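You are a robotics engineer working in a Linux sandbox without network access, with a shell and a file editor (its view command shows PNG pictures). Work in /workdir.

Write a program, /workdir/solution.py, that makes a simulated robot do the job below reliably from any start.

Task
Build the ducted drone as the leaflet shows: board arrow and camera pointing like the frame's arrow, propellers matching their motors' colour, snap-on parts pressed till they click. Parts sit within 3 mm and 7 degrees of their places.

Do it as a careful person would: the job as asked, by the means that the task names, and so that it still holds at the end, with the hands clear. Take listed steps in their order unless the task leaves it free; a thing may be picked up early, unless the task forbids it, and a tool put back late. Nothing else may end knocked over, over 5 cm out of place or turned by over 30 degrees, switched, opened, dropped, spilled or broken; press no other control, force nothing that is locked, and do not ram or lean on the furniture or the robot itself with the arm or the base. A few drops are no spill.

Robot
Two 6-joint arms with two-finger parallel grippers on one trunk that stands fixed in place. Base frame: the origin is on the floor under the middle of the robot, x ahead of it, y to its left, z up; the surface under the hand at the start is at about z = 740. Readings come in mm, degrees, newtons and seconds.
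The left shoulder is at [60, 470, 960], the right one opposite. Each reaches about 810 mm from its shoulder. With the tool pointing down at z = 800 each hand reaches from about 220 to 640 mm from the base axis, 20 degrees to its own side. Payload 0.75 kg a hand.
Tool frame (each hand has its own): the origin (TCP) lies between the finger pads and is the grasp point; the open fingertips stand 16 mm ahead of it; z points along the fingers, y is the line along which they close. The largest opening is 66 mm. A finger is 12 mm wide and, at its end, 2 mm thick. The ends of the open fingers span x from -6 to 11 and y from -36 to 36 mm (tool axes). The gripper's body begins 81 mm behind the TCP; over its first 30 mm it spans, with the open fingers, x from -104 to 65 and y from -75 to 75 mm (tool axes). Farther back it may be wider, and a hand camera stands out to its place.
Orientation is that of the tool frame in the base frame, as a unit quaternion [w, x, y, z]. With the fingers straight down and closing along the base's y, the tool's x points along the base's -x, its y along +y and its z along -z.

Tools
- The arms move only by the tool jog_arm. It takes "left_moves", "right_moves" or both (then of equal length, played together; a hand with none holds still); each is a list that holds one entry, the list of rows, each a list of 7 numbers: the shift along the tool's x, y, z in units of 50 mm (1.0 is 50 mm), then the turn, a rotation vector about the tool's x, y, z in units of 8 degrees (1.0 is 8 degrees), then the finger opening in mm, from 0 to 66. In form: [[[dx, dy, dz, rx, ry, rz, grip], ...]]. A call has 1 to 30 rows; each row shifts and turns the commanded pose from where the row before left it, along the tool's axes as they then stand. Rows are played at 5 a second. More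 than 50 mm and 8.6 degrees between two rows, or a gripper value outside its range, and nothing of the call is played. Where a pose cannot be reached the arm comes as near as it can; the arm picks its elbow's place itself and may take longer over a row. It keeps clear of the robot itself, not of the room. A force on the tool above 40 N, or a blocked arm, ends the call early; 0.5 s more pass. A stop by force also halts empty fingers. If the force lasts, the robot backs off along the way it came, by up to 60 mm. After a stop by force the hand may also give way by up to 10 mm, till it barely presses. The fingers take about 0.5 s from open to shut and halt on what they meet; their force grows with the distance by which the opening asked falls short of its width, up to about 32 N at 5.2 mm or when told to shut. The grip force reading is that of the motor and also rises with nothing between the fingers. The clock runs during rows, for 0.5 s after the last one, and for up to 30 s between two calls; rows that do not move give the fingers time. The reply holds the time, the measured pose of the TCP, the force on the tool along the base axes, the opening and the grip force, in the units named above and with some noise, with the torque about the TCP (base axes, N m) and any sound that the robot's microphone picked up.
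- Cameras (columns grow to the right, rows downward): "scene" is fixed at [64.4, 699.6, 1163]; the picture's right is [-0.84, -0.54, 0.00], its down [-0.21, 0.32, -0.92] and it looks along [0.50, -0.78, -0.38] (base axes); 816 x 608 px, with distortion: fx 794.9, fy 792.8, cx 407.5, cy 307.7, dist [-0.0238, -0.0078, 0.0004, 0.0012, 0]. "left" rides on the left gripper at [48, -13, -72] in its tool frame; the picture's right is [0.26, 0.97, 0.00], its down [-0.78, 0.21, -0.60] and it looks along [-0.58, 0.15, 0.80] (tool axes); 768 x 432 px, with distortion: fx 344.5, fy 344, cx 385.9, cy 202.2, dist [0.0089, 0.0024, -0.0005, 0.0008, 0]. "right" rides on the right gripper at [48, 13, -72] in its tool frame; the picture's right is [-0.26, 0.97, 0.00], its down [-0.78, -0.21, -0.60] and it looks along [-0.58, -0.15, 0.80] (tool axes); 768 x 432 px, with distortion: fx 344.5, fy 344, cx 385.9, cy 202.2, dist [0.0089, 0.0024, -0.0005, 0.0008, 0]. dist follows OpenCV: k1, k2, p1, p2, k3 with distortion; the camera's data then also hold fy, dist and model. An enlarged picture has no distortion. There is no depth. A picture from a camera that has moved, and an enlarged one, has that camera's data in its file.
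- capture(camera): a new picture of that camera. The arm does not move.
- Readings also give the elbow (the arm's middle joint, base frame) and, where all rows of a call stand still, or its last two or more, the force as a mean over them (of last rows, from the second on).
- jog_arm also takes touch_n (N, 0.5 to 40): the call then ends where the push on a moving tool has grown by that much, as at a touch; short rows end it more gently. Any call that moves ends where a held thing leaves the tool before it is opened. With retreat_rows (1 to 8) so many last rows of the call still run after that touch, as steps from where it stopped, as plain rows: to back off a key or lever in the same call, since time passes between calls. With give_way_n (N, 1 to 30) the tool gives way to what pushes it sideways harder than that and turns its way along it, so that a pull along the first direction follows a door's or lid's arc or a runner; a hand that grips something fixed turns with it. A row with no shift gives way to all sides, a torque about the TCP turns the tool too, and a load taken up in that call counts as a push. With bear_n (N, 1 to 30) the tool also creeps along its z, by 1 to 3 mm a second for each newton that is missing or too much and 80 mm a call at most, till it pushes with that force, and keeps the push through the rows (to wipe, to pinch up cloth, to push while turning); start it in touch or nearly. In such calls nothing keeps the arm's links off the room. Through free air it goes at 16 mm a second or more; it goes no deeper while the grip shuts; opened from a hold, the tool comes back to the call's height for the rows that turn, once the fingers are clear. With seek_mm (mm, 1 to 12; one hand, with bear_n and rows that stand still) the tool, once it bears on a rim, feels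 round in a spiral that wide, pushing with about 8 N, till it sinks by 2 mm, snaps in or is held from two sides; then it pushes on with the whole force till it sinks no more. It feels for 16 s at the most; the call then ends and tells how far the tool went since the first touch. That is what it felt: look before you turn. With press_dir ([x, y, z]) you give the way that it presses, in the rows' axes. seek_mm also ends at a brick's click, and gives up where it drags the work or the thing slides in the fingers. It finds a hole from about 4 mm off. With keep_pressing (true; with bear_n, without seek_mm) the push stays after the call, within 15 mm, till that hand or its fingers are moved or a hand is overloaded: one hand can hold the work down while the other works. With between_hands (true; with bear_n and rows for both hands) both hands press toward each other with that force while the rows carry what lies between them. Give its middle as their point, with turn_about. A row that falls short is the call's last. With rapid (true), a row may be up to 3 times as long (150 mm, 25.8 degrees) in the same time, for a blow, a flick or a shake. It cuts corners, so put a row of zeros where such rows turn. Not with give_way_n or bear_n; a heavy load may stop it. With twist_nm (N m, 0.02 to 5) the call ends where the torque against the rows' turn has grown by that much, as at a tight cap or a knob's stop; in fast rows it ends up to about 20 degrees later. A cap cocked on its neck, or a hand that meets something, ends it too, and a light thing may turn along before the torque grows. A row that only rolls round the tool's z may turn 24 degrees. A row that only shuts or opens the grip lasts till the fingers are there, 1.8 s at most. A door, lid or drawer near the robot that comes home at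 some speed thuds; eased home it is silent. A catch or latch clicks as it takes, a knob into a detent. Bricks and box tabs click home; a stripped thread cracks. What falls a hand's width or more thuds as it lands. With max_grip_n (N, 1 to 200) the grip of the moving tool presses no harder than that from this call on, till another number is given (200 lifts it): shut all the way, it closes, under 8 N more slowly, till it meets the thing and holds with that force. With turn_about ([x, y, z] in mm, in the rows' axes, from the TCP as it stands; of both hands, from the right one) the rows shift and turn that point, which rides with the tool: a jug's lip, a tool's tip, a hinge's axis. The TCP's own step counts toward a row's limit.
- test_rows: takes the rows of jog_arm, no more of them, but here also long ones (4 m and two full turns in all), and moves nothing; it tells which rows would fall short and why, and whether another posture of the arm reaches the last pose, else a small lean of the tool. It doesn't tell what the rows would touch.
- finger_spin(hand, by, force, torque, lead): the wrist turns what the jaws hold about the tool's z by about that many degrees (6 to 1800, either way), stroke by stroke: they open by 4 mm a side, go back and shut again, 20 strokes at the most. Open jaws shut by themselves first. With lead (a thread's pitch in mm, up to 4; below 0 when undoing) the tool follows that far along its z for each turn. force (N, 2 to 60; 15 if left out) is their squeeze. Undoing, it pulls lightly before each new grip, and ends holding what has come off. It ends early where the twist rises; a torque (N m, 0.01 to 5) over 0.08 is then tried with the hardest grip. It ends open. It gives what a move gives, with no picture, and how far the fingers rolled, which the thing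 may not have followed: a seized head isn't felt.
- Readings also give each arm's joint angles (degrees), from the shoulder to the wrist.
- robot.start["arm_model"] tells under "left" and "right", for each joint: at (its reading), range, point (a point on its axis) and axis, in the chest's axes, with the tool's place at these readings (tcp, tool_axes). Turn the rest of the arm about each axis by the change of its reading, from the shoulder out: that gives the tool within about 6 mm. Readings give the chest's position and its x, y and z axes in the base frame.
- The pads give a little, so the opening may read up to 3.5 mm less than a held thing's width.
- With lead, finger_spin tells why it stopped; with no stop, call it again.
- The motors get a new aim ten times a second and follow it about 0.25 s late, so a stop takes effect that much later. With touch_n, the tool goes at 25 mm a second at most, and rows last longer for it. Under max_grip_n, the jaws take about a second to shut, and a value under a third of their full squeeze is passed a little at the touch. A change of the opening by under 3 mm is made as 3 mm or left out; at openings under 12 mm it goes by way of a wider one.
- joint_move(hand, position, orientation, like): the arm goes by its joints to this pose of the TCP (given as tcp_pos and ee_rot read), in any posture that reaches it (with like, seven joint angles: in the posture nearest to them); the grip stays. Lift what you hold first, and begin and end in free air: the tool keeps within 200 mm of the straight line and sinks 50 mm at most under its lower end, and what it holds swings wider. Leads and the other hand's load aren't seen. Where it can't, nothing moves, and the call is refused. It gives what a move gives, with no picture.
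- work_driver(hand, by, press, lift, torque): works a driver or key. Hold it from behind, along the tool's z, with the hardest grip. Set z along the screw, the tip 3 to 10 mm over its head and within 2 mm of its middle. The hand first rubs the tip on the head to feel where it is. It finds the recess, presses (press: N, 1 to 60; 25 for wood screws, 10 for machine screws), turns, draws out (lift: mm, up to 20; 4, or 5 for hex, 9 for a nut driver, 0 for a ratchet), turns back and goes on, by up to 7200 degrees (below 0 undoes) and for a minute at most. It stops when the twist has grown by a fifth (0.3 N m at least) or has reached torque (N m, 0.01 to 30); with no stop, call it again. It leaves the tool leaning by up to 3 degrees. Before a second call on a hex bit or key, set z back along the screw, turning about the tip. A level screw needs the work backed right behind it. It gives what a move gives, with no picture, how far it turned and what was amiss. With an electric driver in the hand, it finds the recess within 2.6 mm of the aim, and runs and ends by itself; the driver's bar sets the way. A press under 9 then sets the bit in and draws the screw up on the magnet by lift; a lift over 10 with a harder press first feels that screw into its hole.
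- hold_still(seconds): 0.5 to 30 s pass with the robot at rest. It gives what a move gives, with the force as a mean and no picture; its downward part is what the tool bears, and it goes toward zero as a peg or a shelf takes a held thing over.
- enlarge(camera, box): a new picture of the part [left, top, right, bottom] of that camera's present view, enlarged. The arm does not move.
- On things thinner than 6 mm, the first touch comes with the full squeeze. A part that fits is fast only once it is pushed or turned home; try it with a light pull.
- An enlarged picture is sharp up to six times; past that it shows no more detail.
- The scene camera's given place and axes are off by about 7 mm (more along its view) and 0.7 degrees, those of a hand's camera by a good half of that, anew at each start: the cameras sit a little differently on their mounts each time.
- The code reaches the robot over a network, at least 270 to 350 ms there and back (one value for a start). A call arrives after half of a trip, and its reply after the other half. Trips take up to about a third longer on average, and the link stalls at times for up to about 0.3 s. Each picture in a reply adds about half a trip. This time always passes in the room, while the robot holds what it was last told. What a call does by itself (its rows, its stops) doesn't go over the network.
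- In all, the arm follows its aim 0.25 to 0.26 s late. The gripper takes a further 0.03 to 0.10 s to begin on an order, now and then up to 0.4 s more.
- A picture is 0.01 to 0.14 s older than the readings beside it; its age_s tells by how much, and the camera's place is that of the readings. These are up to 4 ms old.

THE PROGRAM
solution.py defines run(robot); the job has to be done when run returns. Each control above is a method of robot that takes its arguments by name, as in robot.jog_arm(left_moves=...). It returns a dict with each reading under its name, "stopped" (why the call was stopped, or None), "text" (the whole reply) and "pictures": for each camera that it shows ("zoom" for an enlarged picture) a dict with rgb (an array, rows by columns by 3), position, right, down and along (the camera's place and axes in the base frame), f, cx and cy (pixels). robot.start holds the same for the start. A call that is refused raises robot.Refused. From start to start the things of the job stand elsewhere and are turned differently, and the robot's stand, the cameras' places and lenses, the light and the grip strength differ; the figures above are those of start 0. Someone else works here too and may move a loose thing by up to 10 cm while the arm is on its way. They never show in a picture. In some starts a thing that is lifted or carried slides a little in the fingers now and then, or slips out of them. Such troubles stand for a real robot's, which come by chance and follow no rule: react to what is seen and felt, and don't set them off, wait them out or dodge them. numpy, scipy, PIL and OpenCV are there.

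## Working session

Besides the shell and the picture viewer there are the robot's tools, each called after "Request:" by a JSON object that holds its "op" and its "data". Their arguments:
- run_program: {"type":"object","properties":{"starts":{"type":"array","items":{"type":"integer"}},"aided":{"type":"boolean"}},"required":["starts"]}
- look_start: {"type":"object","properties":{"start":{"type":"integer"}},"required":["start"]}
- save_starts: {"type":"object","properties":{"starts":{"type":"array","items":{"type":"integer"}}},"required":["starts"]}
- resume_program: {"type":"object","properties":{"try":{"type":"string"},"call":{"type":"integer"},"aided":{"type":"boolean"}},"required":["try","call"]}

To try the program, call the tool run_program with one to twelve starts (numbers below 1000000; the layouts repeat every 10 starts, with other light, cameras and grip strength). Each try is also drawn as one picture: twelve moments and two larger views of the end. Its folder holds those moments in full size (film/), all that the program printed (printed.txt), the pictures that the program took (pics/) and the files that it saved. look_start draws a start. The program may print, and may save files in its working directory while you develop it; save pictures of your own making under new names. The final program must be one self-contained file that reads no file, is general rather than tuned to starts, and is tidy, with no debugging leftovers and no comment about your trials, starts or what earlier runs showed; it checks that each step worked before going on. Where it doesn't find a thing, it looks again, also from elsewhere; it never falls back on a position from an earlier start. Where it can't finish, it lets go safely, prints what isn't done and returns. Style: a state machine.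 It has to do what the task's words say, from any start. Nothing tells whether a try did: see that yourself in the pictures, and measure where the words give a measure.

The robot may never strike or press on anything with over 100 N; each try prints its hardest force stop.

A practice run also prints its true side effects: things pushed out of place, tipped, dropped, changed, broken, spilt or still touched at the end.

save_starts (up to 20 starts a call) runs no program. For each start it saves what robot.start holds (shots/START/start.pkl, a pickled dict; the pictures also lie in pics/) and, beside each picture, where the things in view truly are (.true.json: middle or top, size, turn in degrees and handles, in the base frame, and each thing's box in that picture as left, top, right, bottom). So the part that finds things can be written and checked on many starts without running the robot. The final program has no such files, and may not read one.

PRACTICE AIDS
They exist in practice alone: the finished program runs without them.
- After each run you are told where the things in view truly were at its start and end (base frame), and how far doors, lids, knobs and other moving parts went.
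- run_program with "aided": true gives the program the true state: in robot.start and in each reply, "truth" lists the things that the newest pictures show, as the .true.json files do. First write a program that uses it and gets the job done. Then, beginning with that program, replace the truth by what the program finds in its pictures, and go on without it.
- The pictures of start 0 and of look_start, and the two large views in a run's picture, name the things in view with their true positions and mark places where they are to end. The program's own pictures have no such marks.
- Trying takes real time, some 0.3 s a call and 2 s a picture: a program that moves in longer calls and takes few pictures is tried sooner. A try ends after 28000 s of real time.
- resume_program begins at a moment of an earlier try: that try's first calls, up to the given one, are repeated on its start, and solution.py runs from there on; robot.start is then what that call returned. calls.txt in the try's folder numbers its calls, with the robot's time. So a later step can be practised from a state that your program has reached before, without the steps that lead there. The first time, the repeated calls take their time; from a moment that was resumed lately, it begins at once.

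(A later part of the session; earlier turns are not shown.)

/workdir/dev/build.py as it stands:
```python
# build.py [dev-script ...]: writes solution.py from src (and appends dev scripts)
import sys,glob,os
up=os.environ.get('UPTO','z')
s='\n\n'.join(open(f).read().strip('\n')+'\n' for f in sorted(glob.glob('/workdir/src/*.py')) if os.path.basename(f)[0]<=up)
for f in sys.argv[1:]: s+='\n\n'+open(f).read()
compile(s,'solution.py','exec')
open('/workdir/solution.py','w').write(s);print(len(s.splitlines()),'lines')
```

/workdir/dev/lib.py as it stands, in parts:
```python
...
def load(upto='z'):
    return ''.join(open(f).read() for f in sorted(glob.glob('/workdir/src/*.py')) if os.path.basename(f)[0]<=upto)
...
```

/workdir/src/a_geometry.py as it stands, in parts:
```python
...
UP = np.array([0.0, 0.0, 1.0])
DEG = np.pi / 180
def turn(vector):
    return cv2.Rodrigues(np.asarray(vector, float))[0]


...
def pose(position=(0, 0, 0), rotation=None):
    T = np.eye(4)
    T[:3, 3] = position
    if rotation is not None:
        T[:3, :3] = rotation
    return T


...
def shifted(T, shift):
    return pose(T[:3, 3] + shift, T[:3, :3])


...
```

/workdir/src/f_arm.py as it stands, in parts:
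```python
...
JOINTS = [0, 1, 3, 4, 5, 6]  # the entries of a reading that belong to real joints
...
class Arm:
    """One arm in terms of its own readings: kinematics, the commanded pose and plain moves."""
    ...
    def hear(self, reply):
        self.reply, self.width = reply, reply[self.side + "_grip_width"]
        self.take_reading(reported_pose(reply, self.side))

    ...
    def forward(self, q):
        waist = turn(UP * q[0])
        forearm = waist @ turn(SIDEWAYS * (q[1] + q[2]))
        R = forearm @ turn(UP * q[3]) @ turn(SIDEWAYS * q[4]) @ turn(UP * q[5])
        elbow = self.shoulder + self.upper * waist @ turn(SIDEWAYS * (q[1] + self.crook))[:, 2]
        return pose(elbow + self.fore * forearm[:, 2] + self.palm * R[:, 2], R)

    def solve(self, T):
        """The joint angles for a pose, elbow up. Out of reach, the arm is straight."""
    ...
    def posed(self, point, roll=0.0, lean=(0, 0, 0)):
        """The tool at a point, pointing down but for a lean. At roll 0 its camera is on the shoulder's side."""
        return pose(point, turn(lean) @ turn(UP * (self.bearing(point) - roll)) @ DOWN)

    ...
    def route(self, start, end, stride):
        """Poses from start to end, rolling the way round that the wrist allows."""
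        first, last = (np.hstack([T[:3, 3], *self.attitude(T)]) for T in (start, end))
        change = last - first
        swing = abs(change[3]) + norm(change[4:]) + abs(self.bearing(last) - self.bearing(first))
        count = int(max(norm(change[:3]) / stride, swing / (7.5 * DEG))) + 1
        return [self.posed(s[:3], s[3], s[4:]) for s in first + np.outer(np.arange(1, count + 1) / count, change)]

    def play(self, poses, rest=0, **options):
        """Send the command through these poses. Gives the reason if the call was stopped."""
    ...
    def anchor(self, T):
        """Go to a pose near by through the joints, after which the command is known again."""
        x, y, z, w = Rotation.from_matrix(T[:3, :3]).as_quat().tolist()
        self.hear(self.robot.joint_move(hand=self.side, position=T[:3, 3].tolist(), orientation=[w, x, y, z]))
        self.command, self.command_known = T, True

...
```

View /tmp/a.png

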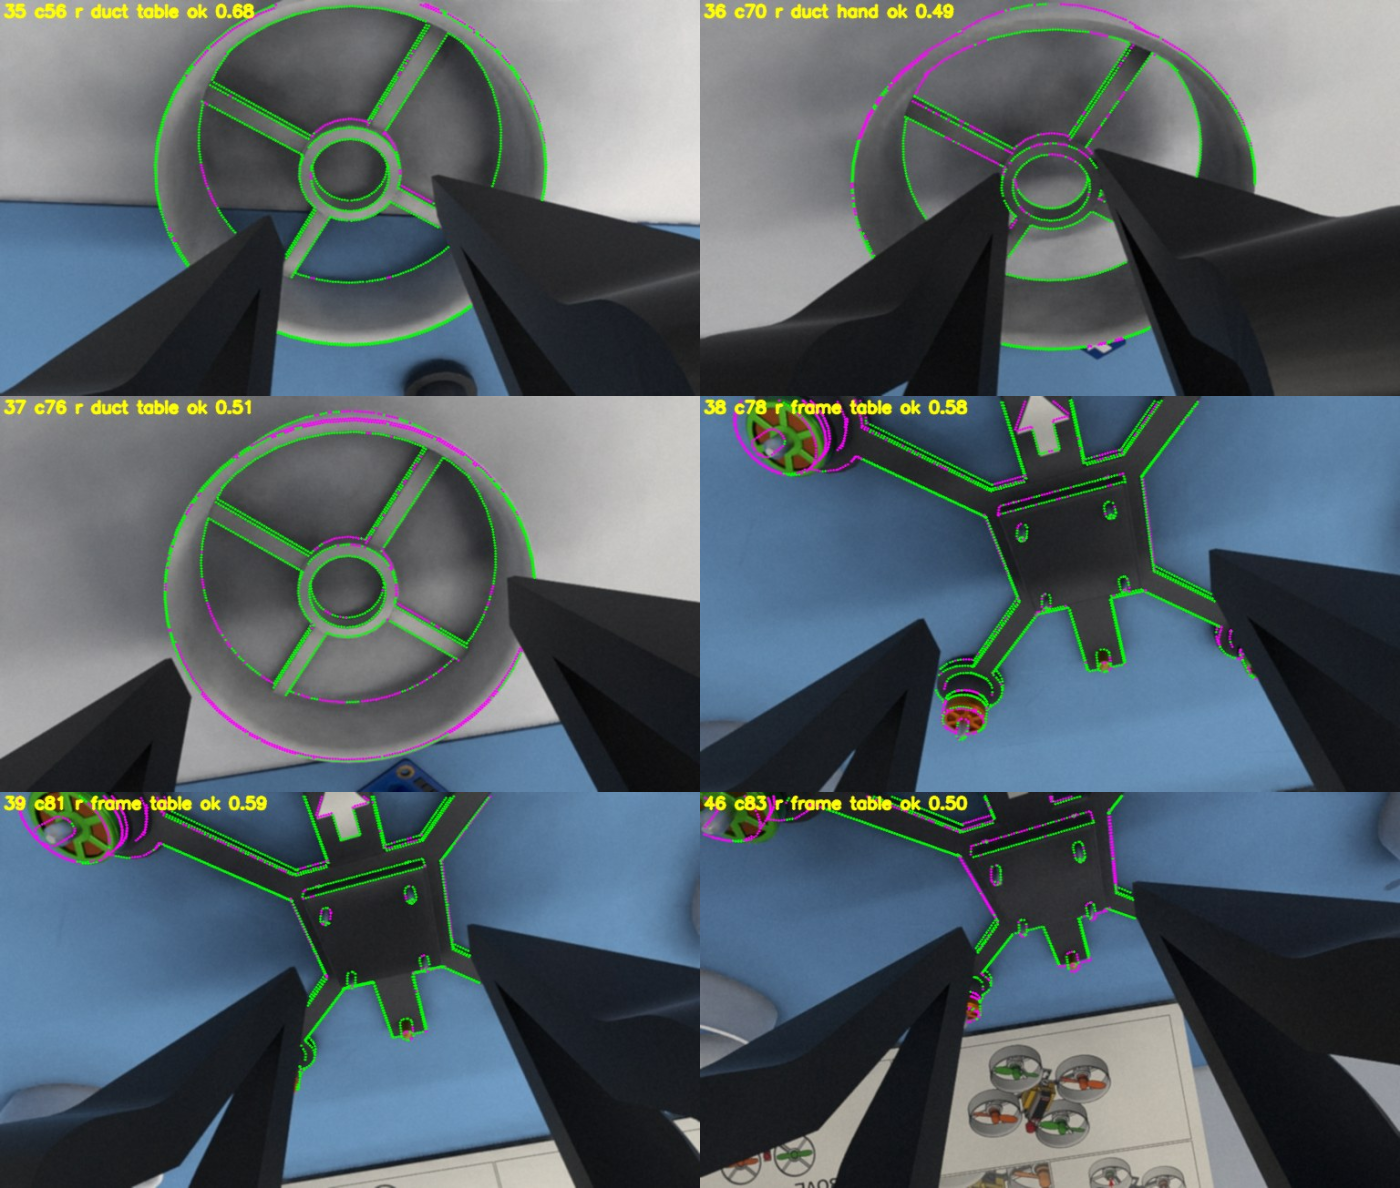

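```bash
cd /workdir; cat > dev/mv.py <<'E'
import pickle,sys,numpy as np
np.set_printoptions(precision=1,suppress=True,linewidth=220)
d=pickle.load(open(f'/workdir/runs/{sys.argv[1]}/log.pkl','rb'));a,b=int(sys.argv[2]),int(sys.argv[3])
from scipy.spatial.transform import Rotation as R
for c,n,k,o in d['moves']:
    if a<=c<=b:
        s='right' if 'right_moves' in k or k.get('hand')=='right' else 'left'
        w,x,y,z=o[s+'_ee_rot'];M=R.from_quat([x,y,z,w]).as_matrix()
        rows=np.array(k[s+'_moves'][0]) if n=='jog_arm' else np.zeros((0,7))
        print(c,n[:5],len(rows),'d',M@rows[:,:3].sum(0)*50,'g',rows[-1,6] if len(rows) else '',{q:v for q,v in k.items() if 'moves' not in q and n=='jog_arm'} or '','| t',o['t'],np.array(o[s+'_tcp_pos']),'F',np.array(o.get(s+'_mean force',o[s+'_force'])),'w',o[s+'_grip_width'],o[s+'_grasp_force'],np.array(o[s+'_joint angles'])[[0,1,3,4,5,6]],o['stopped'] or '')
E
python3 dev/mv.py 008_start0 77 95; python3 dev/mv.py 008_start1 80 95
```

```text
77 jog_a 15 d [188.6 242.1  18. ] g 66.0  | t 99.2 [518.  -92.7 810.4] F [-4.9 -4.8  3.7] w 65.6 0.2 [41.  56.6 46.2 -4.8 72.2 39.8] 
79 jog_a 4 d [  8.1   1.9 -19.2] g 48.8  | t 101.4 [523.6 -91.  787.3] F [-15.1 -13.1   2.9] w 48.6 0.1 [40.7 59.6 44.8 -4.6 70.1 39.5] 
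80 jog_a 2 d [2.6 0.6 4. ] g 48.8  | t 102.6 [525.6 -89.2 788.6] F [-13.9 -12.7   0.4] w 48.6 0.1 [40.7 59.6 44.6 -4.7 69.7 39.5] 
82 jog_a 3 d [  2.5  -1.3 -13.9] g 48.8  | t 104.5 [527.1 -90.2 776. ] F [-14.2 -11.3   4. ] w 48.6 0.1 [40.6 61.1 44.1 -4.8 68.8 39.7] 
83 jog_a 2 d [ 1.5 -0.3 -1.2] g 48.8  | t 105.8 [528.  -89.9 774.9] F [-15.4 -12.4   3.7] w 48.6 0.1 [40.6 61.3 43.9 -4.8 68.8 39.7] 
84 jog_a 2 d [ 1.6 -0.6 -8. ] g 48.8  | t 107.0 [530.9 -90.3 767.4] F [-14.7 -11.1   2.9] w 48.6 0.1 [40.4 63.  42.1 -4.8 69.  39.5] 
85 jog_a 2 d [-1.1 -0.1 -0.4] g 48.8  | t 108.3 [531.  -90.  764.9] F [7.8 6.4 2. ] w 48.6 0.2 [40.4 63.  42.5 -4.8 68.3 39.5] 
86 jog_a 2 d [-1.2 -0.3  2.1] g 48.8  | t 109.5 [528.6 -92.  760.7] F [ 4.2  4.5 -1.9] w 49.0 0.3 [40.4 63.  43.3 -4.8 68.  39.6] 
87 jog_a 2 d [1.4 1.7 6.2] g 48.8  | t 110.7 [527.4 -92.7 760.5] F [21.2 18.1 -6.7] w 49.0 0.3 [40.4 63.  43.5 -4.8 68.4 39.6] 
88 jog_a 4 d [0. 0. 0.] g 0.0  | t 112.5 [527.4 -93.1 760.7] F [18.8 16.1 -0.8] w 47.0 31.9 [40.4 62.9 43.6 -5.  68.4 39.6] 
80 jog_a 16 d [107.6 288.9  20.3] g 66.0  | t 107.8 [541.6 -74.7 801.9] F [-12.9 -12.    3.5] w 65.7 0.0 [ 43.6  56.6  50.1 -15.5  59.2  45.1] 
82 jog_a 4 d [ 16.4   5.2 -10.9] g 48.8  | t 110.2 [558.3 -69.6 791.6] F [-14.3 -13.6   3.2] w 48.6 0.1 [ 42.9  60.7  44.2 -15.6  59.1  44.8] 
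84 jog_a 3 d [  5.6   0.  -15.6] g 48.8  | t 112.3 [563.9 -70.3 775.9] F [-14.8 -13.    4.5] w 48.6 0.2 [ 42.5  63.5  41.8 -15.5  58.6  44.5] 
85 jog_a 2 d [ 0.1  1.1 -0.1] g 48.8  | t 113.7 [565.9 -68.4 775.7] F [-17.5 -16.5   4.4] w 48.6 0.0 [ 42.5  64.5  39.7 -15.3  59.6  44.3] 
86 jog_a 2 d [-1.9 -0.8  0.2] g 48.8  | t 115.0 [564.2 -69.2 772.3] F [9.5 8.3 0. ] w 48.6 0.0 [ 42.5  64.5  40.3 -15.3  59.4  44. ] 
87 jog_a 2 d [-0.1  0.1  3.6] g 48.8  | t 116.3 [562.2 -71.2 768.8] F [ 7.2  8.2 -2.8] w 48.6 0.1 [ 42.5  64.5  41.  -15.3  59.3  44.1] 
88 jog_a 2 d [2.  2.2 7. ] g 48.8  | t 117.6 [562.1 -71.  769. ] F [ 6.3  5.8 -5.2] w 48.6 0.1 [ 42.5  64.5  41.  -15.2  59.3  43.7] 
89 jog_a 2 d [2.1 2.  6.8] g 48.8  | t 118.9 [564.3 -68.8 775.1] F [-0.2 -0.2 -5.2] w 48.6 0.1 [ 42.5  64.4  40.  -15.1  59.8  43.7] 
90 jog_a 2 d [ 2.5 -0.3 -6.7] g 48.8  | t 120.2 [566.7 -67.3 776.7] F [-5.5 -5.5 -0.7] w 48.6 0.0 [ 42.5  64.4  39.9 -15.4  59.1  43.9] 
91 jog_a 2 d [ 0.1 -1.8 -8.3] g 48.8  | t 121.5 [569.6 -65.8 778.8] F [-13.3 -12.6   3.9] w 48.6 0.1 [ 42.4  64.5  39.4 -15.3  58.8  44. ] 
92 jog_a 3 d [ -2.9  -3.4 -10.3] g 48.8  | t 123.0 [566.7 -69.2 768.4] F [-14.3 -13.6   3. ] w 48.6 0.0 [ 42.4  65.4  39.3 -15.4  59.3  44.1] 
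93 jog_a 4 d [0. 0. 0.] g 0.0  | t 124.9 [567.  -69.4 768.5] F [-7.5 -6.5  3.7] w 36.5 33.1 [ 42.3  65.4  39.2 -15.2  59.3  44.2] 
94 jog_a 15 d [-182.8  -59.7    8.1] g 0.0  | t 126.2 [571.4 -73.4 770.8] F [-11.1 -10.1   1. ] w 0.0 26.4 [ 41.8  65.3  39.2 -15.4  59.2  44. ] stopped in row 1 (right hand): the held thing left the tool; the commanded pose is now the measured one
```

View /workdir/runs/008_start1/film.png

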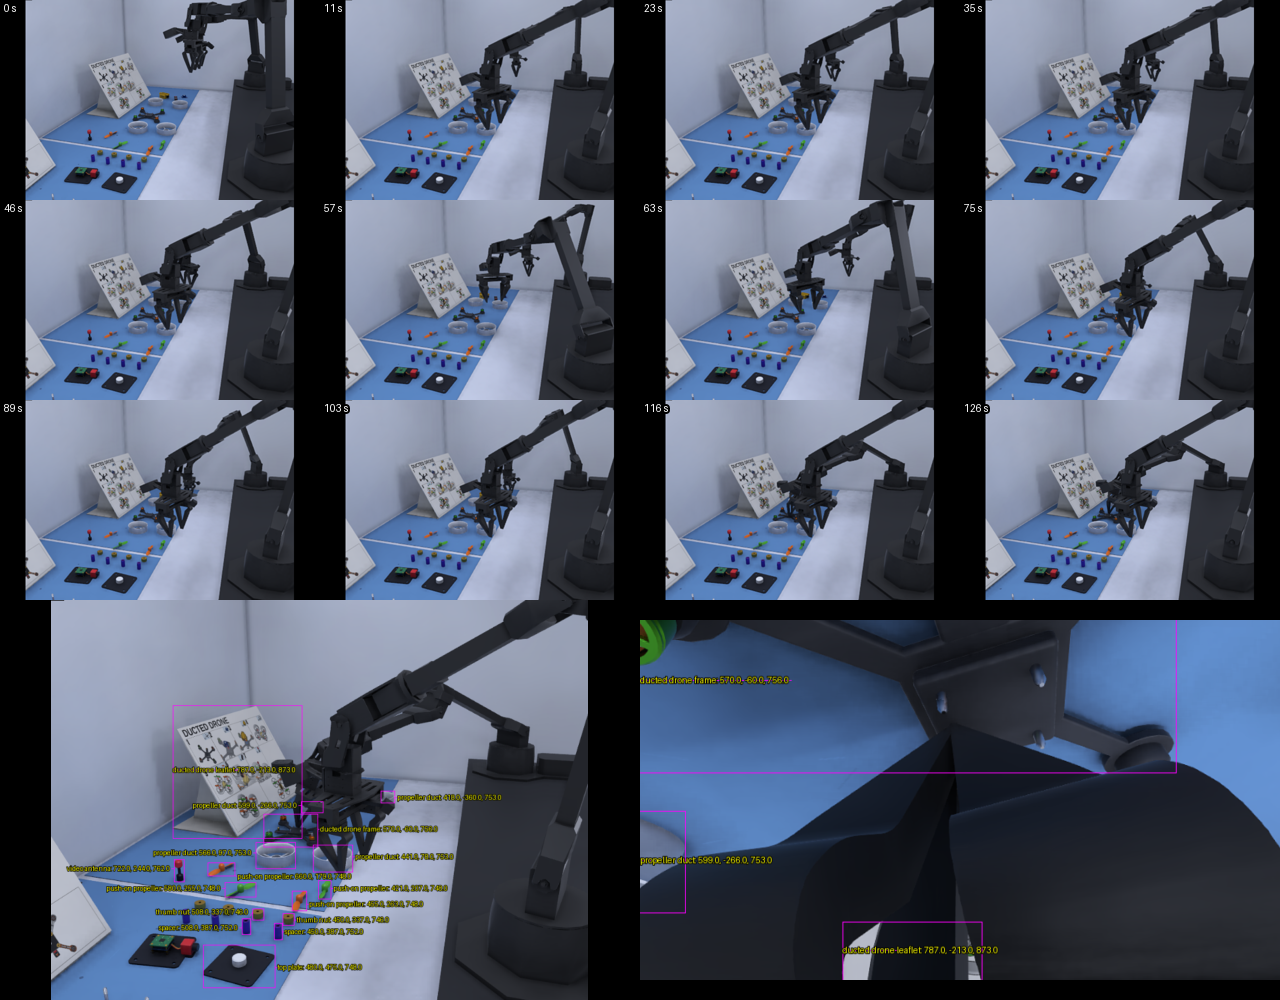

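```bash
cd /workdir; cat > dev/fr.py <<'E'
import sys;sys.path.insert(0,'dev')
from lib import *
class Rb: pass
def series(run):
    st=int(run.split('start')[1])%20;r=Rb();r.start=pickle.load(open(f'shots/{st}/start.pkl','rb'))
    arms={s:Arm(r,s) for s in('left','right')};out={s:[] for s in arms}
    for c,n,k,o in pickle.load(open(f'runs/{run}/log.pkl','rb'))['moves']:
        for s,a in arms.items():
            if n=='joint_move' and k['hand']==s:
                w,x,y,z=k['orientation'];a.command=pose(k['position'],Rotation.from_quat([x,y,z,w]).as_matrix());path=[a.solve(a.command)]
            elif n=='jog_arm' and s+'_moves' in k:
                path=[]
                for row in np.array(k[s+'_moves'][0]):
                    a.command=a.command@pose(row[:3]*50,turn(row[3:6]*8*DEG));path.append(a.solve(a.command))
            else: continue
            a.hear(o)
            if o['stopped']: a.command=a.read;continue
            out[s].append((c,np.array(path)/DEG,a.joints/DEG,a.read,o))
    return out
if __name__=='__main__':
    for run in sys.argv[1:]:
        for s,L in series(run).items():
            if s=='left':continue
            pq=pc=None
            for c,path,q,T,o in L:
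                if pq is not None: print(c,len(path),'q',q.round(0),'dq',q-pq,'lag',q-path[-1])
                pq,pc=q,path[-1]
E
python3 dev/fr.py 008_start0 008_start1 | cut -c1-200
```

```text
5 4 q [ 15.  -9. 125.   0.  65.   0.] dq [-0.09 -0.17  0.16  0.11 -0.11 -0.13] lag [-0.06  0.93  0.23  0.16 -0.02  0.02]
7 9 q [ 14.   4. 116.   0.  61.   4.] dq [-0.88 12.96 -9.47 -0.15 -3.81  3.79] lag [ 0.35 -0.05  0.74  0.01  0.12  0.15]
16 10 q [ 30.  11. 104.   1.  65.   3.] dq [ 16.16   7.44 -11.25   0.88   3.71  -1.17] lag [-0.16 -0.02 -0.24  0.09  0.93 -0.12]
23 10 q [43. 26. 83.  1. 72.  2.] dq [ 13.19  14.42 -20.98  -0.07   6.51  -0.47] lag [ 0.15  0.68 -0.05  0.15 -0.01  0.12]
34 11 q [ 14.  -7. 128.   1.  60.  -1.] dq [-28.7  -33.    44.34  -0.18 -11.27  -2.97] lag [-0.01  0.36 -0.17 -0.03  0.51 -0.17]
51 13 q [ 40.  29. 102.   1.  50.  20.] dq [ 26.08  35.69 -25.32   0.01  -9.82  20.52] lag [-0.12  0.27  0.64 -0.03  0.35 -0.02]
54 3 q [ 41.  31. 100.   0.  48.  21.] dq [ 0.24  2.92 -2.11 -0.4  -2.49  1.08] lag [-0.34  0.28  0.53 -0.07  0.31 -0.18]
55 2 q [ 41.  31. 100.   0.  48.  21.] dq [ 0.29 -0.02  0.06 -0.08 -0.14  0.35] lag [-0.21  0.25  0.57 -0.27  0.14  0.2 ]
57 3 q [ 41.  34. 100.   0.  46.  21.] dq [ 0.12  2.31 -0.06  0.09 -2.15 -0.06] lag [ 0.    0.45  0.36 -0.26  0.1   0.35]
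58 2 q [ 41.  34. 100.   1.  45.  20.] dq [-0.24 -0.03  0.06  0.42 -0.2  -0.75] lag [ 0.02  0.66  0.21  0.09 -0.11 -0.12]
59 2 q [ 41.  34. 100.   1.  46.  21.] dq [ 0.    0.06  0.2  -0.11  0.05  0.3 ] lag [ 0.03  0.93  0.26  0.34 -0.26 -0.28]
60 2 q [ 41.  34. 100.   0.  46.  21.] dq [-0.01  0.02  0.   -0.11  0.29  0.07] lag [ 0.03  1.21  0.32  0.46 -0.13 -0.38]
61 2 q [ 41.  34. 100.   0.  46.  21.] dq [-0.02 -0.04  0.02 -0.22 -0.02 -0.09] lag [ 0.01  1.45  0.41  0.37 -0.02 -0.57]
62 2 q [ 41.  34. 100.  -0.  46.  21.] dq [ 0.02 -0.08 -0.34 -0.38  0.19  0.87] lag [ 0.01  1.6   0.16 -0.1   0.28  0.1 ]
63 2 q [ 41.  34. 100.   0.  46.  21.] dq [-0.    0.07 -0.08  0.36 -0.01 -0.72] lag [ 0.01  1.83 -0.18 -0.24  0.56  0.07]
64 2 q [ 41.  34. 101.   0.  44.  21.] dq [-0.02 -0.04  0.52  0.01 -1.82 -0.03] lag [-0.02  1.   -0.07 -0.36  0.13  0.  ]
65 2 q [ 41.  34. 101.   1.  44.  21.] dq [ 0.06  0.13  0.08  0.44 -0.13  0.08] lag [ 0.02  0.3   0.14 -0.   -0.46 -0.02]
66 2 q [ 41.  35. 101.   0.  45.  21.] dq [-0.07  0.72 -0.05 -0.26  1.04  0.  ] lag [-0.02  0.3   0.32  0.09 -0.01 -0.02]
67 2 q [ 41.  35. 100.   0.  45.  21.] dq [ 0.04  0.03 -0.14 -0.17 -0.08  0.04] lag [-0.01  0.32  0.38 -0.    0.35  0.03]
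68 4 q [ 41.  35. 100.   0.  45.  21.] dq [ 0.01  0.03 -0.02 -0.08 -0.1   0.07] lag [-0.    0.35  0.36 -0.08  0.25  0.1 ]
69 15 q [ 24.  17. 130.   1.  34.  20.] dq [-16.45 -17.78  29.19   0.44 -10.87  -1.38] lag [-0.01  0.37 -0.26  0.02  0.29 -0.27]
71 3 q [ 24.  20. 130.   0.  31.  20.] dq [ 0.06  3.08  0.06 -0.11 -2.74  0.59] lag [-0.05  0.55 -0.3   0.04  0.26 -0.12]
72 2 q [ 24.  21. 130.   0.  31.  20.] dq [ 0.02  0.6   0.02 -0.08 -0.72  0.08] lag [-0.11  0.44 -0.38  0.18  0.62  0.03]
73 4 q [ 24.  21. 130.   0.  30.  20.] dq [ 0.02  0.04  0.06 -0.09 -0.21 -0.25] lag [-0.09  0.49 -0.32  0.09  0.41 -0.22]
74 5 q [ 25.  13. 130.   0.  40.  20.] dq [ 0.24 -7.84 -0.24 -0.27  9.25  0.48] lag [ 0.13  1.35  0.46 -0.13 -0.06  0.19]
75 4 q [ 25.  13. 129.   0.  40.  20.] dq [ 0.09 -0.1  -0.23  0.07  0.44 -0.08] lag [ 0.22  1.25  0.22 -0.06  0.38  0.11]
77 15 q [41. 57. 46. -5. 72. 40.] dq [ 16.2   44.04 -83.18  -4.93  32.25  19.5 ] lag [-0.16  0.82 -0.79  0.05  1.08 -0.07]
79 4 q [41. 60. 45. -5. 70. 40.] dq [-0.31  3.02 -1.42  0.2  -2.09 -0.33] lag [-0.03  0.97 -0.37  0.12  1.01 -0.17]
80 2 q [41. 60. 45. -5. 70. 40.] dq [ 0.01 -0.04 -0.13 -0.03 -0.56  0.03] lag [ 0.08  1.2  -0.31  0.18  0.63 -0.15]
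82 3 q [41. 61. 44. -5. 69. 40.] dq [-0.14  1.35 -0.22 -0.13 -1.06  0.22] lag [ 0.17  0.67  0.51  0.13  0.19 -0.  ]
83 2 q [41. 61. 44. -5. 69. 40.] dq [-0.04  0.39 -0.57  0.01  0.17 -0.05] lag [0.23 0.55 0.74 0.17 0.   0.16]
84 2 q [40. 63. 42. -5. 69. 40.] dq [-0.21  1.55 -1.65  0.01  0.24 -0.23] lag [ 0.15  0.98 -0.21  0.24  0.61  0.11]
85 2 q [40. 63. 43. -5. 68. 40.] dq [ 0.03  0.04  0.43 -0.09 -0.72  0.11] lag [ 0.11  1.39 -0.63  0.22  0.45  0.18]
86 2 q [40. 63. 44. -5. 68. 40.] dq [ 0.02 -0.11  1.02 -0.07 -0.43 -0.02] lag [ 0.09  1.68  0.01  0.13 -0.16  0.23]
87 2 q [40. 63. 43. -5. 68. 40.] dq [-0.01  0.12 -0.25  0.14  0.62 -0.09] lag [ 0.05  2.04  0.49  0.19 -0.19  0.18]
88 4 q [40. 63. 43. -5. 69. 40.] dq [ 0.06 -0.04  0.04 -0.27  0.06  0.14] lag [ 0.1   2.01  0.54 -0.08 -0.13  0.32]
5 4 q [ 15.  -9. 125.  -0.  65.   0.] dq [-0.   -0.03  0.1  -0.   -0.07 -0.  ] lag [ 0.16  1.04  0.07 -0.07  0.16  0.12]
7 9 q [ 13.   4. 115.  -0.  61.   3.] dq [ -1.38  13.17 -10.12   0.02  -3.86   3.34] lag [ 0.02  0.14  0.06 -0.05  0.28 -0.24]
18 10 q [ 30.  12. 104.   0.  65.   3.] dq [ 16.86   7.57 -10.56   0.46   3.73  -0.18] lag [-0.04  0.31  0.09 -0.02  0.32  0.08]
32 10 q [43. 26. 83.  0. 73.  3.] dq [ 13.19  13.91 -21.3   -0.26   7.37  -0.1 ] lag [ 0.19  0.3   0.22 -0.13  0.06  0.24]
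44 11 q [ 15.  -7. 128.   0.  61.   1.] dq [-28.28 -33.18  44.64  -0.09 -11.49  -1.92] lag [ 0.27  0.21 -0.06 -0.07  0.48  0.53]
58 13 q [28. 32. 96.  0. 54. 19.] dq [ 13.27  39.09 -31.63  -0.03  -7.12  17.53] lag [-0.11  0.3   0.42 -0.1   0.25  0.1 ]
61 3 q [28. 34. 95.  0. 52. 17.] dq [-0.03  2.82 -1.06  0.02 -2.27 -1.42] lag [-0.16  0.38  0.68  0.12  0.28 -0.07]
62 2 q [28. 35. 94. -0. 52. 18.] dq [ 0.03  0.09 -0.65 -0.28  0.03  0.2 ] lag [-0.21  0.51  0.34  0.05  0.41 -0.01]
63 2 q [29. 35. 94. -0. 52. 18.] dq [ 0.13  0.02  0.01  0.   -0.03  0.13] lag [-0.14  0.67 -0.01 -0.02  0.51  0.19]
64 2 q [29. 35. 95. -0. 51. 17.] dq [-0.02 -0.02  0.42  0.13 -0.45 -0.44] lag [-0.09  0.82  0.06  0.04  0.16 -0.06]
66 3 q [29. 36. 95. -0. 50. 17.] dq [ 0.    1.44  0.08 -0.14 -1.48  0.21] lag [-0.08  0.43  0.11  0.22  0.32 -0.43]
67 2 q [29. 36. 95. -0. 49. 18.] dq [ 0.04  0.39 -0.02 -0.2  -0.43  0.51] lag [-0.04  0.36  0.24  0.18  0.03 -0.21]
68 2 q [29. 37. 95. -0. 49. 18.] dq [-0.06  1.02 -0.12  0.1  -0.44 -0.12] lag [-0.05  0.32  0.22  0.26  0.32 -0.12]
69 4 q [29. 37. 95. -1. 49. 18.] dq [ 0.11  0.05  0.   -0.32 -0.32  0.21] lag [ 0.07  0.37  0.22 -0.06  0.    0.1 ]
70 13 q [ 17.  26. 113.   0.  42.  18.] dq [-11.6  -11.73  18.78   0.85  -6.12   0.11] lag [ 0.13  0.72 -0.18  0.03  0.42  0.02]
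72 3 q [ 17.  27. 113.   1.  40.  17.] dq [-0.38  1.39  0.04  0.57 -2.14 -0.94] lag [ 0.1   0.26 -0.07  0.06  0.32 -0.28]
73 2 q [ 17.  28. 113.   1.  40.  17.] dq [-0.03  0.62 -0.02 -0.07  0.02  0.25] lag [-0.02  0.34  0.14  0.22  0.22 -0.53]
74 2 q [ 17.  28. 113.   1.  40.  18.] dq [ 0.02  0.54 -0.11  0.   -0.07  0.47] lag [-0.12  0.16  0.24  0.38  0.84 -0.3 ]
75 2 q [ 17.  28. 113.   0.  40.  18.] dq [ 0.18  0.05  0.01 -0.6  -0.54  0.42] lag [-0.03  0.02  0.37 -0.07  0.93  0.35]
76 4 q [ 17.  28. 113.   0.  40.  18.] dq [0. 0. 0. 0. 0. 0.] lag [-0.03  0.02  0.37 -0.07  0.93  0.35]
77 5 q [ 17.  23. 113.   0.  46.  18.] dq [-0.02 -5.39 -0.59  0.17  6.42 -0.48] lag [-0.06  1.58  0.77  0.13 -0.59 -0.16]
78 4 q [ 17.  23. 113.   0.  46.  18.] dq [-0.01  0.01 -0.07  0.05  0.17 -0.05] lag [-0.07  1.59  0.69  0.17 -0.42 -0.21]
80 16 q [ 44.  57.  50. -16.  59.  45.] dq [ 26.8   33.64 -62.58 -15.85  12.92  27.31] lag [ 0.04  0.65  0.52  0.44  0.46 -0.51]
82 4 q [ 43.  61.  44. -16.  59.  45.] dq [-0.66  4.17 -5.91 -0.2  -0.11 -0.2 ] lag [ 0.09  0.51  0.69  0.09  0.36 -0.14]
84 3 q [ 43.  63.  42. -16.  58.  45.] dq [-0.45  2.62 -2.16  0.15 -0.64 -0.37] lag [ 0.06 -0.01  1.83 -0.12 -0.47  0.2 ]
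85 2 q [ 43.  64.  40. -15.  59.  44.] dq [ 0.01  1.05 -2.07  0.14  1.01 -0.19] lag [ 0.03  0.52  0.84 -0.17 -0.19  0.42]
86 2 q [ 43.  65.  40. -15.  59.  44.] dq [ 0.03  0.09  0.41  0.05 -0.1  -0.15] lag [ 0.03  1.19  0.15 -0.19  0.04  0.49]
87 2 q [ 43.  64.  41. -15.  59.  44.] dq [-0.03 -0.06  0.69  0.05 -0.06 -0.08] lag [ 0.01  1.76  0.25 -0.15  0.16  0.49]
88 2 q [ 42.  64.  41. -15.  59.  44.] dq [-0.03 -0.14  0.24  0.13 -0.23 -0.39] lag [-0.04  2.11  0.71  0.   -0.    0.13]
89 2 q [ 43.  64.  40. -15.  60.  44.] dq [ 0.01  0.01 -1.14  0.11  0.63 -0.02] lag [-0.09  2.44  0.1   0.28  0.44 -0.25]
90 2 q [ 43.  64.  40. -15.  59.  44.] dq [ 0.    0.05 -0.23 -0.28 -0.55  0.16] lag [ 0.06  1.44  0.59  0.21  0.42 -0.27]
91 2 q [ 42.  65.  39. -15.  59.  44.] dq [-0.12  0.17 -0.64  0.13 -0.29  0.04] lag [ 0.07  0.61  0.49  0.28  0.08 -0.26]
92 3 q [ 42.  65.  39. -15.  59.  44.] dq [ 0.02  0.79  0.23 -0.22  0.26  0.31] lag [ 0.11  0.53  0.68  0.12 -0.03  0.08]
93 4 q [ 42.  65.  39. -15.  59.  44.] dq [-0.08  0.04 -0.12  0.2   0.07 -0.06] lag [0.03 0.57 0.56 0.33 0.04 0.02]
```

```bash
cd /workdir; cat > dev/x_fric.py <<'E'
import pickle
def run(robot):
    a=Arm(robot,'right');L=[];rng=np.random.default_rng(1)
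    base=a.posed(np.array([410,-175,820.]))
    a.anchor(shifted(base,40*UP));a.play(a.route(a.command,base,15),2)
    q0=a.solve(base)
    def go(tag,qs,rest=1):
        a.play([a.forward(q) for q in qs],rest)
        L.append((tag,np.array(qs),a.joints.copy(),np.array(a.reply['right_joint angles'])[JOINTS],a.read.copy(),a.reply['t']))
    # staircase
    x=0
    for d,n in ((1,12),(-1,28),(1,28)):
        for _ in range(n):
            x+=d*0.1*DEG;go('stair',[q0+x*np.array([1,1,-1,1,-1,1])])
    # dither
    band=np.array([.25,.75,.5,.5,.55,.5])*DEG
    for tag,amps in (('d1',np.linspace(2.5,.3,12)),('d2',np.repeat(np.linspace(1.8,.4,8),2)),('none',[0,0])):
        for k in range(12):
            q=a.solve(shifted(base,rng.uniform(-4,4,3)))
            sg=(-1.)**(np.arange(len(amps))//(2 if tag=='d2' else 1))
            go(tag,[q+s*A*band*np.array([1,1,-1,1,1,1]) for s,A in zip(sg,amps)]+[q])
    # descents
    for tag,n,st in (('desc1',1,2),('desc4',4,2),('descslow',8,1)):
        for rep in range(2):
            T=shifted(base,rng.uniform(-10,10,3)+30*UP);go('up',[a.solve(T)],2)
            T=shifted(T,-20*UP);go('down',[a.solve(T)],2)
            for k in range(10 if n==1 else 4):
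                qs=[]
                for i in range(n): T=shifted(T,-st*UP);qs.append(a.solve(T))
                go(tag,qs)
    pickle.dump(L,open('fric.pkl','wb'))
E
UPTO=f python3 dev/build.py dev/x_fric.py
```

```text
758 lines
```

Request:
{"op": "run_program", "data": {"starts": [0,1,2]}}

```text
start 0: the program crashed; ended at 218 s after 119 calls; force stops 0; side effects: none; picture: runs/009_start0/film.png
truly, at the start (base frame, mm): ducted drone frame middle [528.0, -92.0, 756.0], turned -90.0 degrees; flight board middle [426.0, -342.0, 746.0], turned -57.0 degrees; propeller duct middle [377.0, 72.0, 753.0], turned -97.0 degrees; propeller duct middle [385.0, -189.0, 753.0], turned -73.0 degrees; propeller duct middle [618.0, -285.0, 753.0], turned -90.0 degrees; propeller duct middle [545.0, 60.0, 753.0], turned -61.0 degrees; push-on propeller middle [428.0, 254.0, 748.0], turned -90.0 degrees; push-on propeller middle [579.0, 239.0, 748.0], turned -93.0 degrees; push-on propeller middle [636.0, 209.0, 748.0], turned -112.0 degrees; push-on propeller middle [521.0, 200.0, 748.0], turned -127.0 degrees; camera canopy middle [683.0, -406.0, 754.0], turned -90.0 degrees; clip-in battery middle [515.0, -414.0, 749.0], turned -4.0 degrees; video antenna middle [708.0, 199.0, 762.0], turned -86.0 degrees; thumb nut middle [450.0, 337.0, 746.0], turned -90.0 degrees; thumb nut middle [508.0, 337.0, 746.0], turned -90.0 degrees; spacer middle [450.0, 387.0, 752.0], turned -90.0 degrees
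truly, at the end (base frame, mm): ducted drone frame middle [528.0, -92.0, 756.0], turned -90.0 degrees; flight board middle [426.0, -342.0, 746.0], turned -57.0 degrees; propeller duct middle [377.0, 72.0, 753.0], turned -97.0 degrees; propeller duct middle [385.0, -189.0, 753.0], turned -73.0 degrees; propeller duct middle [618.0, -285.0, 753.0], turned -90.0 degrees; propeller duct middle [545.0, 60.0, 753.0], turned -61.0 degrees; push-on propeller middle [428.0, 254.0, 748.0], turned -90.0 degrees; push-on propeller middle [579.0, 239.0, 748.0], turned -93.0 degrees; push-on propeller middle [636.0, 209.0, 748.0], turned -112.0 degrees; push-on propeller middle [521.0, 200.0, 748.0], turned -127.0 degrees; camera canopy middle [683.0, -406.0, 754.0], turned -90.0 degrees; clip-in battery middle [515.0, -414.0, 749.0], turned -4.0 degrees; video antenna middle [708.0, 199.0, 762.0], turned -86.0 degrees; thumb nut middle [450.0, 337.0, 746.0], turned -90.0 degrees; thumb nut middle [508.0, 337.0, 746.0], turned -90.0 degrees; spacer middle [450.0, 387.0, 752.0], turned -90.0 degrees
Traceback (most recent call last):
  File "solution.py", line 752, in run
    T=shifted(base,rng.uniform(-10,10,3)+30*UP);go('up',[a.solve(T)],2)
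                                                ~~^^^^^^^^^^^^^^^^^^^^^
  File "solution.py", line 735, in go
    a.play([a.forward(q) for q in qs],rest)
    ~~~~~~^^^^^^^^^^^^^^^^^^^^^^^^^^^^^^^^^
  File "solution.py", line 707, in play
    self.hear(self.robot.jog_arm(**{self.side + "_moves": [rows]}, **options))
              ~~~~~~~~~~~~~~~~~~^^^^^^^^^^^^^^^^^^^^^^^^^^^^^^^^^^^^^^^^^^^^^
Refused: row 1 steps farther than a row can; nothing moved

start 1: the program crashed; ended at 228 s after 119 calls; force stops 0; side effects: none; picture: runs/009_start1/film.png
truly, at the start (base frame, mm): ducted drone frame middle [569.0, -67.0, 756.0], turned -87.0 degrees; flight board middle [467.0, -438.0, 746.0], turned -65.0 degrees; propeller duct middle [441.0, 78.0, 753.0], turned -105.0 degrees; propeller duct middle [453.0, -256.0, 753.0], turned -80.0 degrees; propeller duct middle [599.0, -266.0, 753.0], turned -89.0 degrees; propeller duct middle [566.0, 97.0, 753.0], turned -68.0 degrees; push-on propeller middle [455.0, 263.0, 748.0], turned -86.0 degrees; push-on propeller middle [580.0, 255.0, 748.0], turned -115.0 degrees; push-on propeller middle [660.0, 179.0, 748.0], turned -108.0 degrees; push-on propeller middle [421.0, 207.0, 748.0], turned -87.0 degrees; camera canopy middle [583.0, -395.0, 754.0], turned -110.0 degrees; clip-in battery middle [502.0, -362.0, 749.0], turned 16.0 degrees; video antenna middle [722.0, 244.0, 762.0], turned -120.0 degrees; thumb nut middle [450.0, 337.0, 746.0], turned -90.0 degrees; spacer middle [450.0, 387.0, 752.0], turned -90.0 degrees; thumb nut middle [508.0, 337.0, 746.0], turned -90.0 degrees
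truly, at the end (base frame, mm): ducted drone frame middle [569.0, -67.0, 756.0], turned -87.0 degrees; propeller duct middle [441.0, 78.0, 753.0], turned -105.0 degrees; propeller duct middle [453.0, -256.0, 753.0], turned -80.0 degrees; propeller duct middle [599.0, -266.0, 753.0], turned -89.0 degrees; propeller duct middle [566.0, 97.0, 753.0], turned -68.0 degrees; push-on propeller middle [455.0, 263.0, 748.0], turned -86.0 degrees; push-on propeller middle [580.0, 255.0, 748.0], turned -115.0 degrees; push-on propeller middle [660.0, 179.0, 748.0], turned -108.0 degrees; push-on propeller middle [421.0, 207.0, 748.0], turned -87.0 degrees; camera canopy middle [583.0, -395.0, 754.0], turned -110.0 degrees; clip-in battery middle [502.0, -362.0, 749.0], turned 16.0 degrees; video antenna middle [722.0, 244.0, 762.0], turned -120.0 degrees; ducted drone leaflet middle [787.0, -213.0, 873.0], turned -94.0 degrees; thumb nut middle [450.0, 337.0, 746.0], turned -90.0 degrees; spacer middle [450.0, 387.0, 752.0], turned -90.0 degrees; thumb nut middle [508.0, 337.0, 746.0], turned -90.0 degrees
Traceback (most recent call last):
  File "solution.py", line 752, in run
    T=shifted(base,rng.uniform(-10,10,3)+30*UP);go('up',[a.solve(T)],2)
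                                                ~~^^^^^^^^^^^^^^^^^^^^^
  File "solution.py", line 735, in go
    a.play([a.forward(q) for q in qs],rest)
    ~~~~~~^^^^^^^^^^^^^^^^^^^^^^^^^^^^^^^^^
  File "solution.py", line 707, in play
    self.hear(self.robot.jog_arm(**{self.side + "_moves": [rows]}, **options))
              ~~~~~~~~~~~~~~~~~~^^^^^^^^^^^^^^^^^^^^^^^^^^^^^^^^^^^^^^^^^^^^^
Refused: row 1 steps farther than a row can; nothing moved

start 2: the program crashed; ended at 221 s after 119 calls; force stops 0; side effects: none; picture: runs/009_start2/film.png
truly, at the start (base frame, mm): ducted drone frame middle [555.0, -118.0, 756.0], turned -95.0 degrees; flight board middle [468.0, -388.0, 746.0], turned -72.0 degrees; propeller duct middle [367.0, 0.0, 753.0], turned -73.0 degrees; propeller duct middle [372.0, -217.0, 753.0], turned -120.0 degrees; propeller duct middle [634.0, -310.0, 753.0], turned -91.0 degrees; propeller duct middle [654.0, 93.0, 753.0], turned -80.0 degrees; push-on propeller middle [460.0, 124.0, 748.0], turned -79.0 degrees; push-on propeller middle [676.0, 214.0, 748.0], turned -81.0 degrees; push-on propeller middle [601.0, 208.0, 748.0], turned -79.0 degrees; push-on propeller middle [462.0, 218.0, 748.0], turned -67.0 degrees; camera canopy middle [631.0, -398.0, 754.0], turned -104.0 degrees; clip-in battery middle [530.0, -399.0, 749.0], turned -4.0 degrees; video antenna middle [570.0, 135.0, 762.0], turned -122.0 degrees; thumb nut middle [450.0, 337.0, 746.0], turned -90.0 degrees; thumb nut middle [508.0, 337.0, 746.0], turned -90.0 degrees; spacer middle [450.0, 387.0, 752.0], turned -90.0 degrees
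truly, at the end (base frame, mm): ducted drone frame middle [555.0, -118.0, 756.0], turned -95.0 degrees; flight board middle [468.0, -388.0, 746.0], turned -72.0 degrees; propeller duct middle [367.0, 0.0, 753.0], turned -73.0 degrees; propeller duct middle [372.0, -217.0, 753.0], turned -120.0 degrees; propeller duct middle [634.0, -310.0, 753.0], turned -91.0 degrees; propeller duct middle [654.0, 93.0, 753.0], turned -80.0 degrees; push-on propeller middle [460.0, 124.0, 748.0], turned -79.0 degrees; push-on propeller middle [676.0, 214.0, 748.0], turned -81.0 degrees; push-on propeller middle [601.0, 208.0, 748.0], turned -79.0 degrees; push-on propeller middle [462.0, 218.0, 748.0], turned -67.0 degrees; camera canopy middle [631.0, -398.0, 754.0], turned -104.0 degrees; clip-in battery middle [530.0, -399.0, 749.0], turned -4.0 degrees; video antenna middle [570.0, 135.0, 762.0], turned -122.0 degrees; thumb nut middle [450.0, 337.0, 746.0], turned -90.0 degrees; thumb nut middle [508.0, 337.0, 746.0], turned -90.0 degrees; spacer middle [450.0, 387.0, 752.0], turned -90.0 degrees
Traceback (most recent call last):
  File "solution.py", line 752, in run
    T=shifted(base,rng.uniform(-10,10,3)+30*UP);go('up',[a.solve(T)],2)
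                                                ~~^^^^^^^^^^^^^^^^^^^^^
  File "solution.py", line 735, in go
    a.play([a.forward(q) for q in qs],rest)
    ~~~~~~^^^^^^^^^^^^^^^^^^^^^^^^^^^^^^^^^
  File "solution.py", line 707, in play
    self.hear(self.robot.jog_arm(**{self.side + "_moves": [rows]}, **options))
              ~~~~~~~~~~~~~~~~~~^^^^^^^^^^^^^^^^^^^^^^^^^^^^^^^^^^^^^^^^^^^^^
Refused: row 1 steps farther than a row can; nothing moved
```

```bash
cd /workdir; python3 - <<'E'
s=open('dev/x_fric.py').read()
s=s.replace("go('up',[a.solve(T)],2)","go('up',[a.solve(P) for P in a.route(a.command,T,20)],2)")
s=s.replace("L.append(","pickle.dump(L,open('fric.pkl','wb'));L.append(")
open('dev/x_fric.py','w').write(s)
E
UPTO=f python3 dev/build.py dev/x_fric.py
```

```text
758 lines
```

Request:
{"op": "run_program", "data": {"starts": [0,1], "aided": true}}

```text
start 0: the program ran to its end; ended at 282 s after 154 calls; force stops 0; side effects: none; picture: runs/010_start0/film.png
truly, at the start (base frame, mm): ducted drone frame middle [528.0, -92.0, 756.0], turned -90.0 degrees; flight board middle [426.0, -342.0, 746.0], turned -57.0 degrees; propeller duct middle [377.0, 72.0, 753.0], turned -97.0 degrees; propeller duct middle [385.0, -189.0, 753.0], turned -73.0 degrees; propeller duct middle [618.0, -285.0, 753.0], turned -90.0 degrees; propeller duct middle [545.0, 60.0, 753.0], turned -61.0 degrees; push-on propeller middle [428.0, 254.0, 748.0], turned -90.0 degrees; push-on propeller middle [579.0, 239.0, 748.0], turned -93.0 degrees; push-on propeller middle [636.0, 209.0, 748.0], turned -112.0 degrees; push-on propeller middle [521.0, 200.0, 748.0], turned -127.0 degrees; camera canopy middle [683.0, -406.0, 754.0], turned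 -90.0 degrees; clip-in battery middle [515.0, -414.0, 749.0], turned -4.0 degrees; video antenna middle [708.0, 199.0, 762.0], turned -86.0 degrees; thumb nut middle [450.0, 337.0, 746.0], turned -90.0 degrees; thumb nut middle [508.0, 337.0, 746.0], turned -90.0 degrees; spacer middle [450.0, 387.0, 752.0], turned -90.0 degrees
truly, at the end (base frame, mm): ducted drone frame middle [528.0, -92.0, 756.0], turned -90.0 degrees; flight board middle [426.0, -342.0, 746.0], turned -57.0 degrees; propeller duct middle [377.0, 72.0, 753.0], turned -97.0 degrees; propeller duct middle [385.0, -189.0, 753.0], turned -73.0 degrees; propeller duct middle [618.0, -285.0, 753.0], turned -90.0 degrees; propeller duct middle [545.0, 60.0, 753.0], turned -61.0 degrees; push-on propeller middle [428.0, 254.0, 748.0], turned -90.0 degrees; push-on propeller middle [579.0, 239.0, 748.0], turned -93.0 degrees; push-on propeller middle [636.0, 209.0, 748.0], turned -112.0 degrees; push-on propeller middle [521.0, 200.0, 748.0], turned -127.0 degrees; camera canopy middle [683.0, -406.0, 754.0], turned -90.0 degrees; clip-in battery middle [515.0, -414.0, 749.0], turned -4.0 degrees; video antenna middle [708.0, 199.0, 762.0], turned -86.0 degrees; thumb nut middle [450.0, 337.0, 746.0], turned -90.0 degrees; thumb nut middle [508.0, 337.0, 746.0], turned -90.0 degrees; spacer middle [450.0, 387.0, 752.0], turned -90.0 degrees

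start 1: the program ran to its end; ended at 295 s after 154 calls; force stops 0; side effects: none; picture: runs/010_start1/film.png
truly, at the start (base frame, mm): ducted drone frame middle [569.0, -67.0, 756.0], turned -87.0 degrees; flight board middle [467.0, -438.0, 746.0], turned -65.0 degrees; propeller duct middle [441.0, 78.0, 753.0], turned -105.0 degrees; propeller duct middle [453.0, -256.0, 753.0], turned -80.0 degrees; propeller duct middle [599.0, -266.0, 753.0], turned -89.0 degrees; propeller duct middle [566.0, 97.0, 753.0], turned -68.0 degrees; push-on propeller middle [455.0, 263.0, 748.0], turned -86.0 degrees; push-on propeller middle [580.0, 255.0, 748.0], turned -115.0 degrees; push-on propeller middle [660.0, 179.0, 748.0], turned -108.0 degrees; push-on propeller middle [421.0, 207.0, 748.0], turned -87.0 degrees; camera canopy middle [583.0, -395.0, 754.0], turned -110.0 degrees; clip-in battery middle [502.0, -362.0, 749.0], turned 16.0 degrees; video antenna middle [722.0, 244.0, 762.0], turned -120.0 degrees; thumb nut middle [450.0, 337.0, 746.0], turned -90.0 degrees; spacer middle [450.0, 387.0, 752.0], turned -90.0 degrees; thumb nut middle [508.0, 337.0, 746.0], turned -90.0 degrees
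truly, at the end (base frame, mm): ducted drone frame middle [569.0, -67.0, 756.0], turned -87.0 degrees; flight board middle [467.0, -438.0, 746.0], turned -65.0 degrees; propeller duct middle [441.0, 78.0, 753.0], turned -105.0 degrees; propeller duct middle [453.0, -256.0, 753.0], turned -80.0 degrees; propeller duct middle [599.0, -266.0, 753.0], turned -89.0 degrees; propeller duct middle [566.0, 97.0, 753.0], turned -68.0 degrees; push-on propeller middle [455.0, 263.0, 748.0], turned -86.0 degrees; push-on propeller middle [580.0, 255.0, 748.0], turned -115.0 degrees; push-on propeller middle [660.0, 179.0, 748.0], turned -108.0 degrees; push-on propeller middle [421.0, 207.0, 748.0], turned -87.0 degrees; camera canopy middle [583.0, -395.0, 754.0], turned -110.0 degrees; clip-in battery middle [502.0, -362.0, 749.0], turned 16.0 degrees; video antenna middle [722.0, 244.0, 762.0], turned -120.0 degrees; thumb nut middle [450.0, 337.0, 746.0], turned -90.0 degrees; ducted drone leaflet middle [787.0, -213.0, 873.0], turned -94.0 degrees; spacer middle [450.0, 387.0, 752.0], turned -90.0 degrees
```

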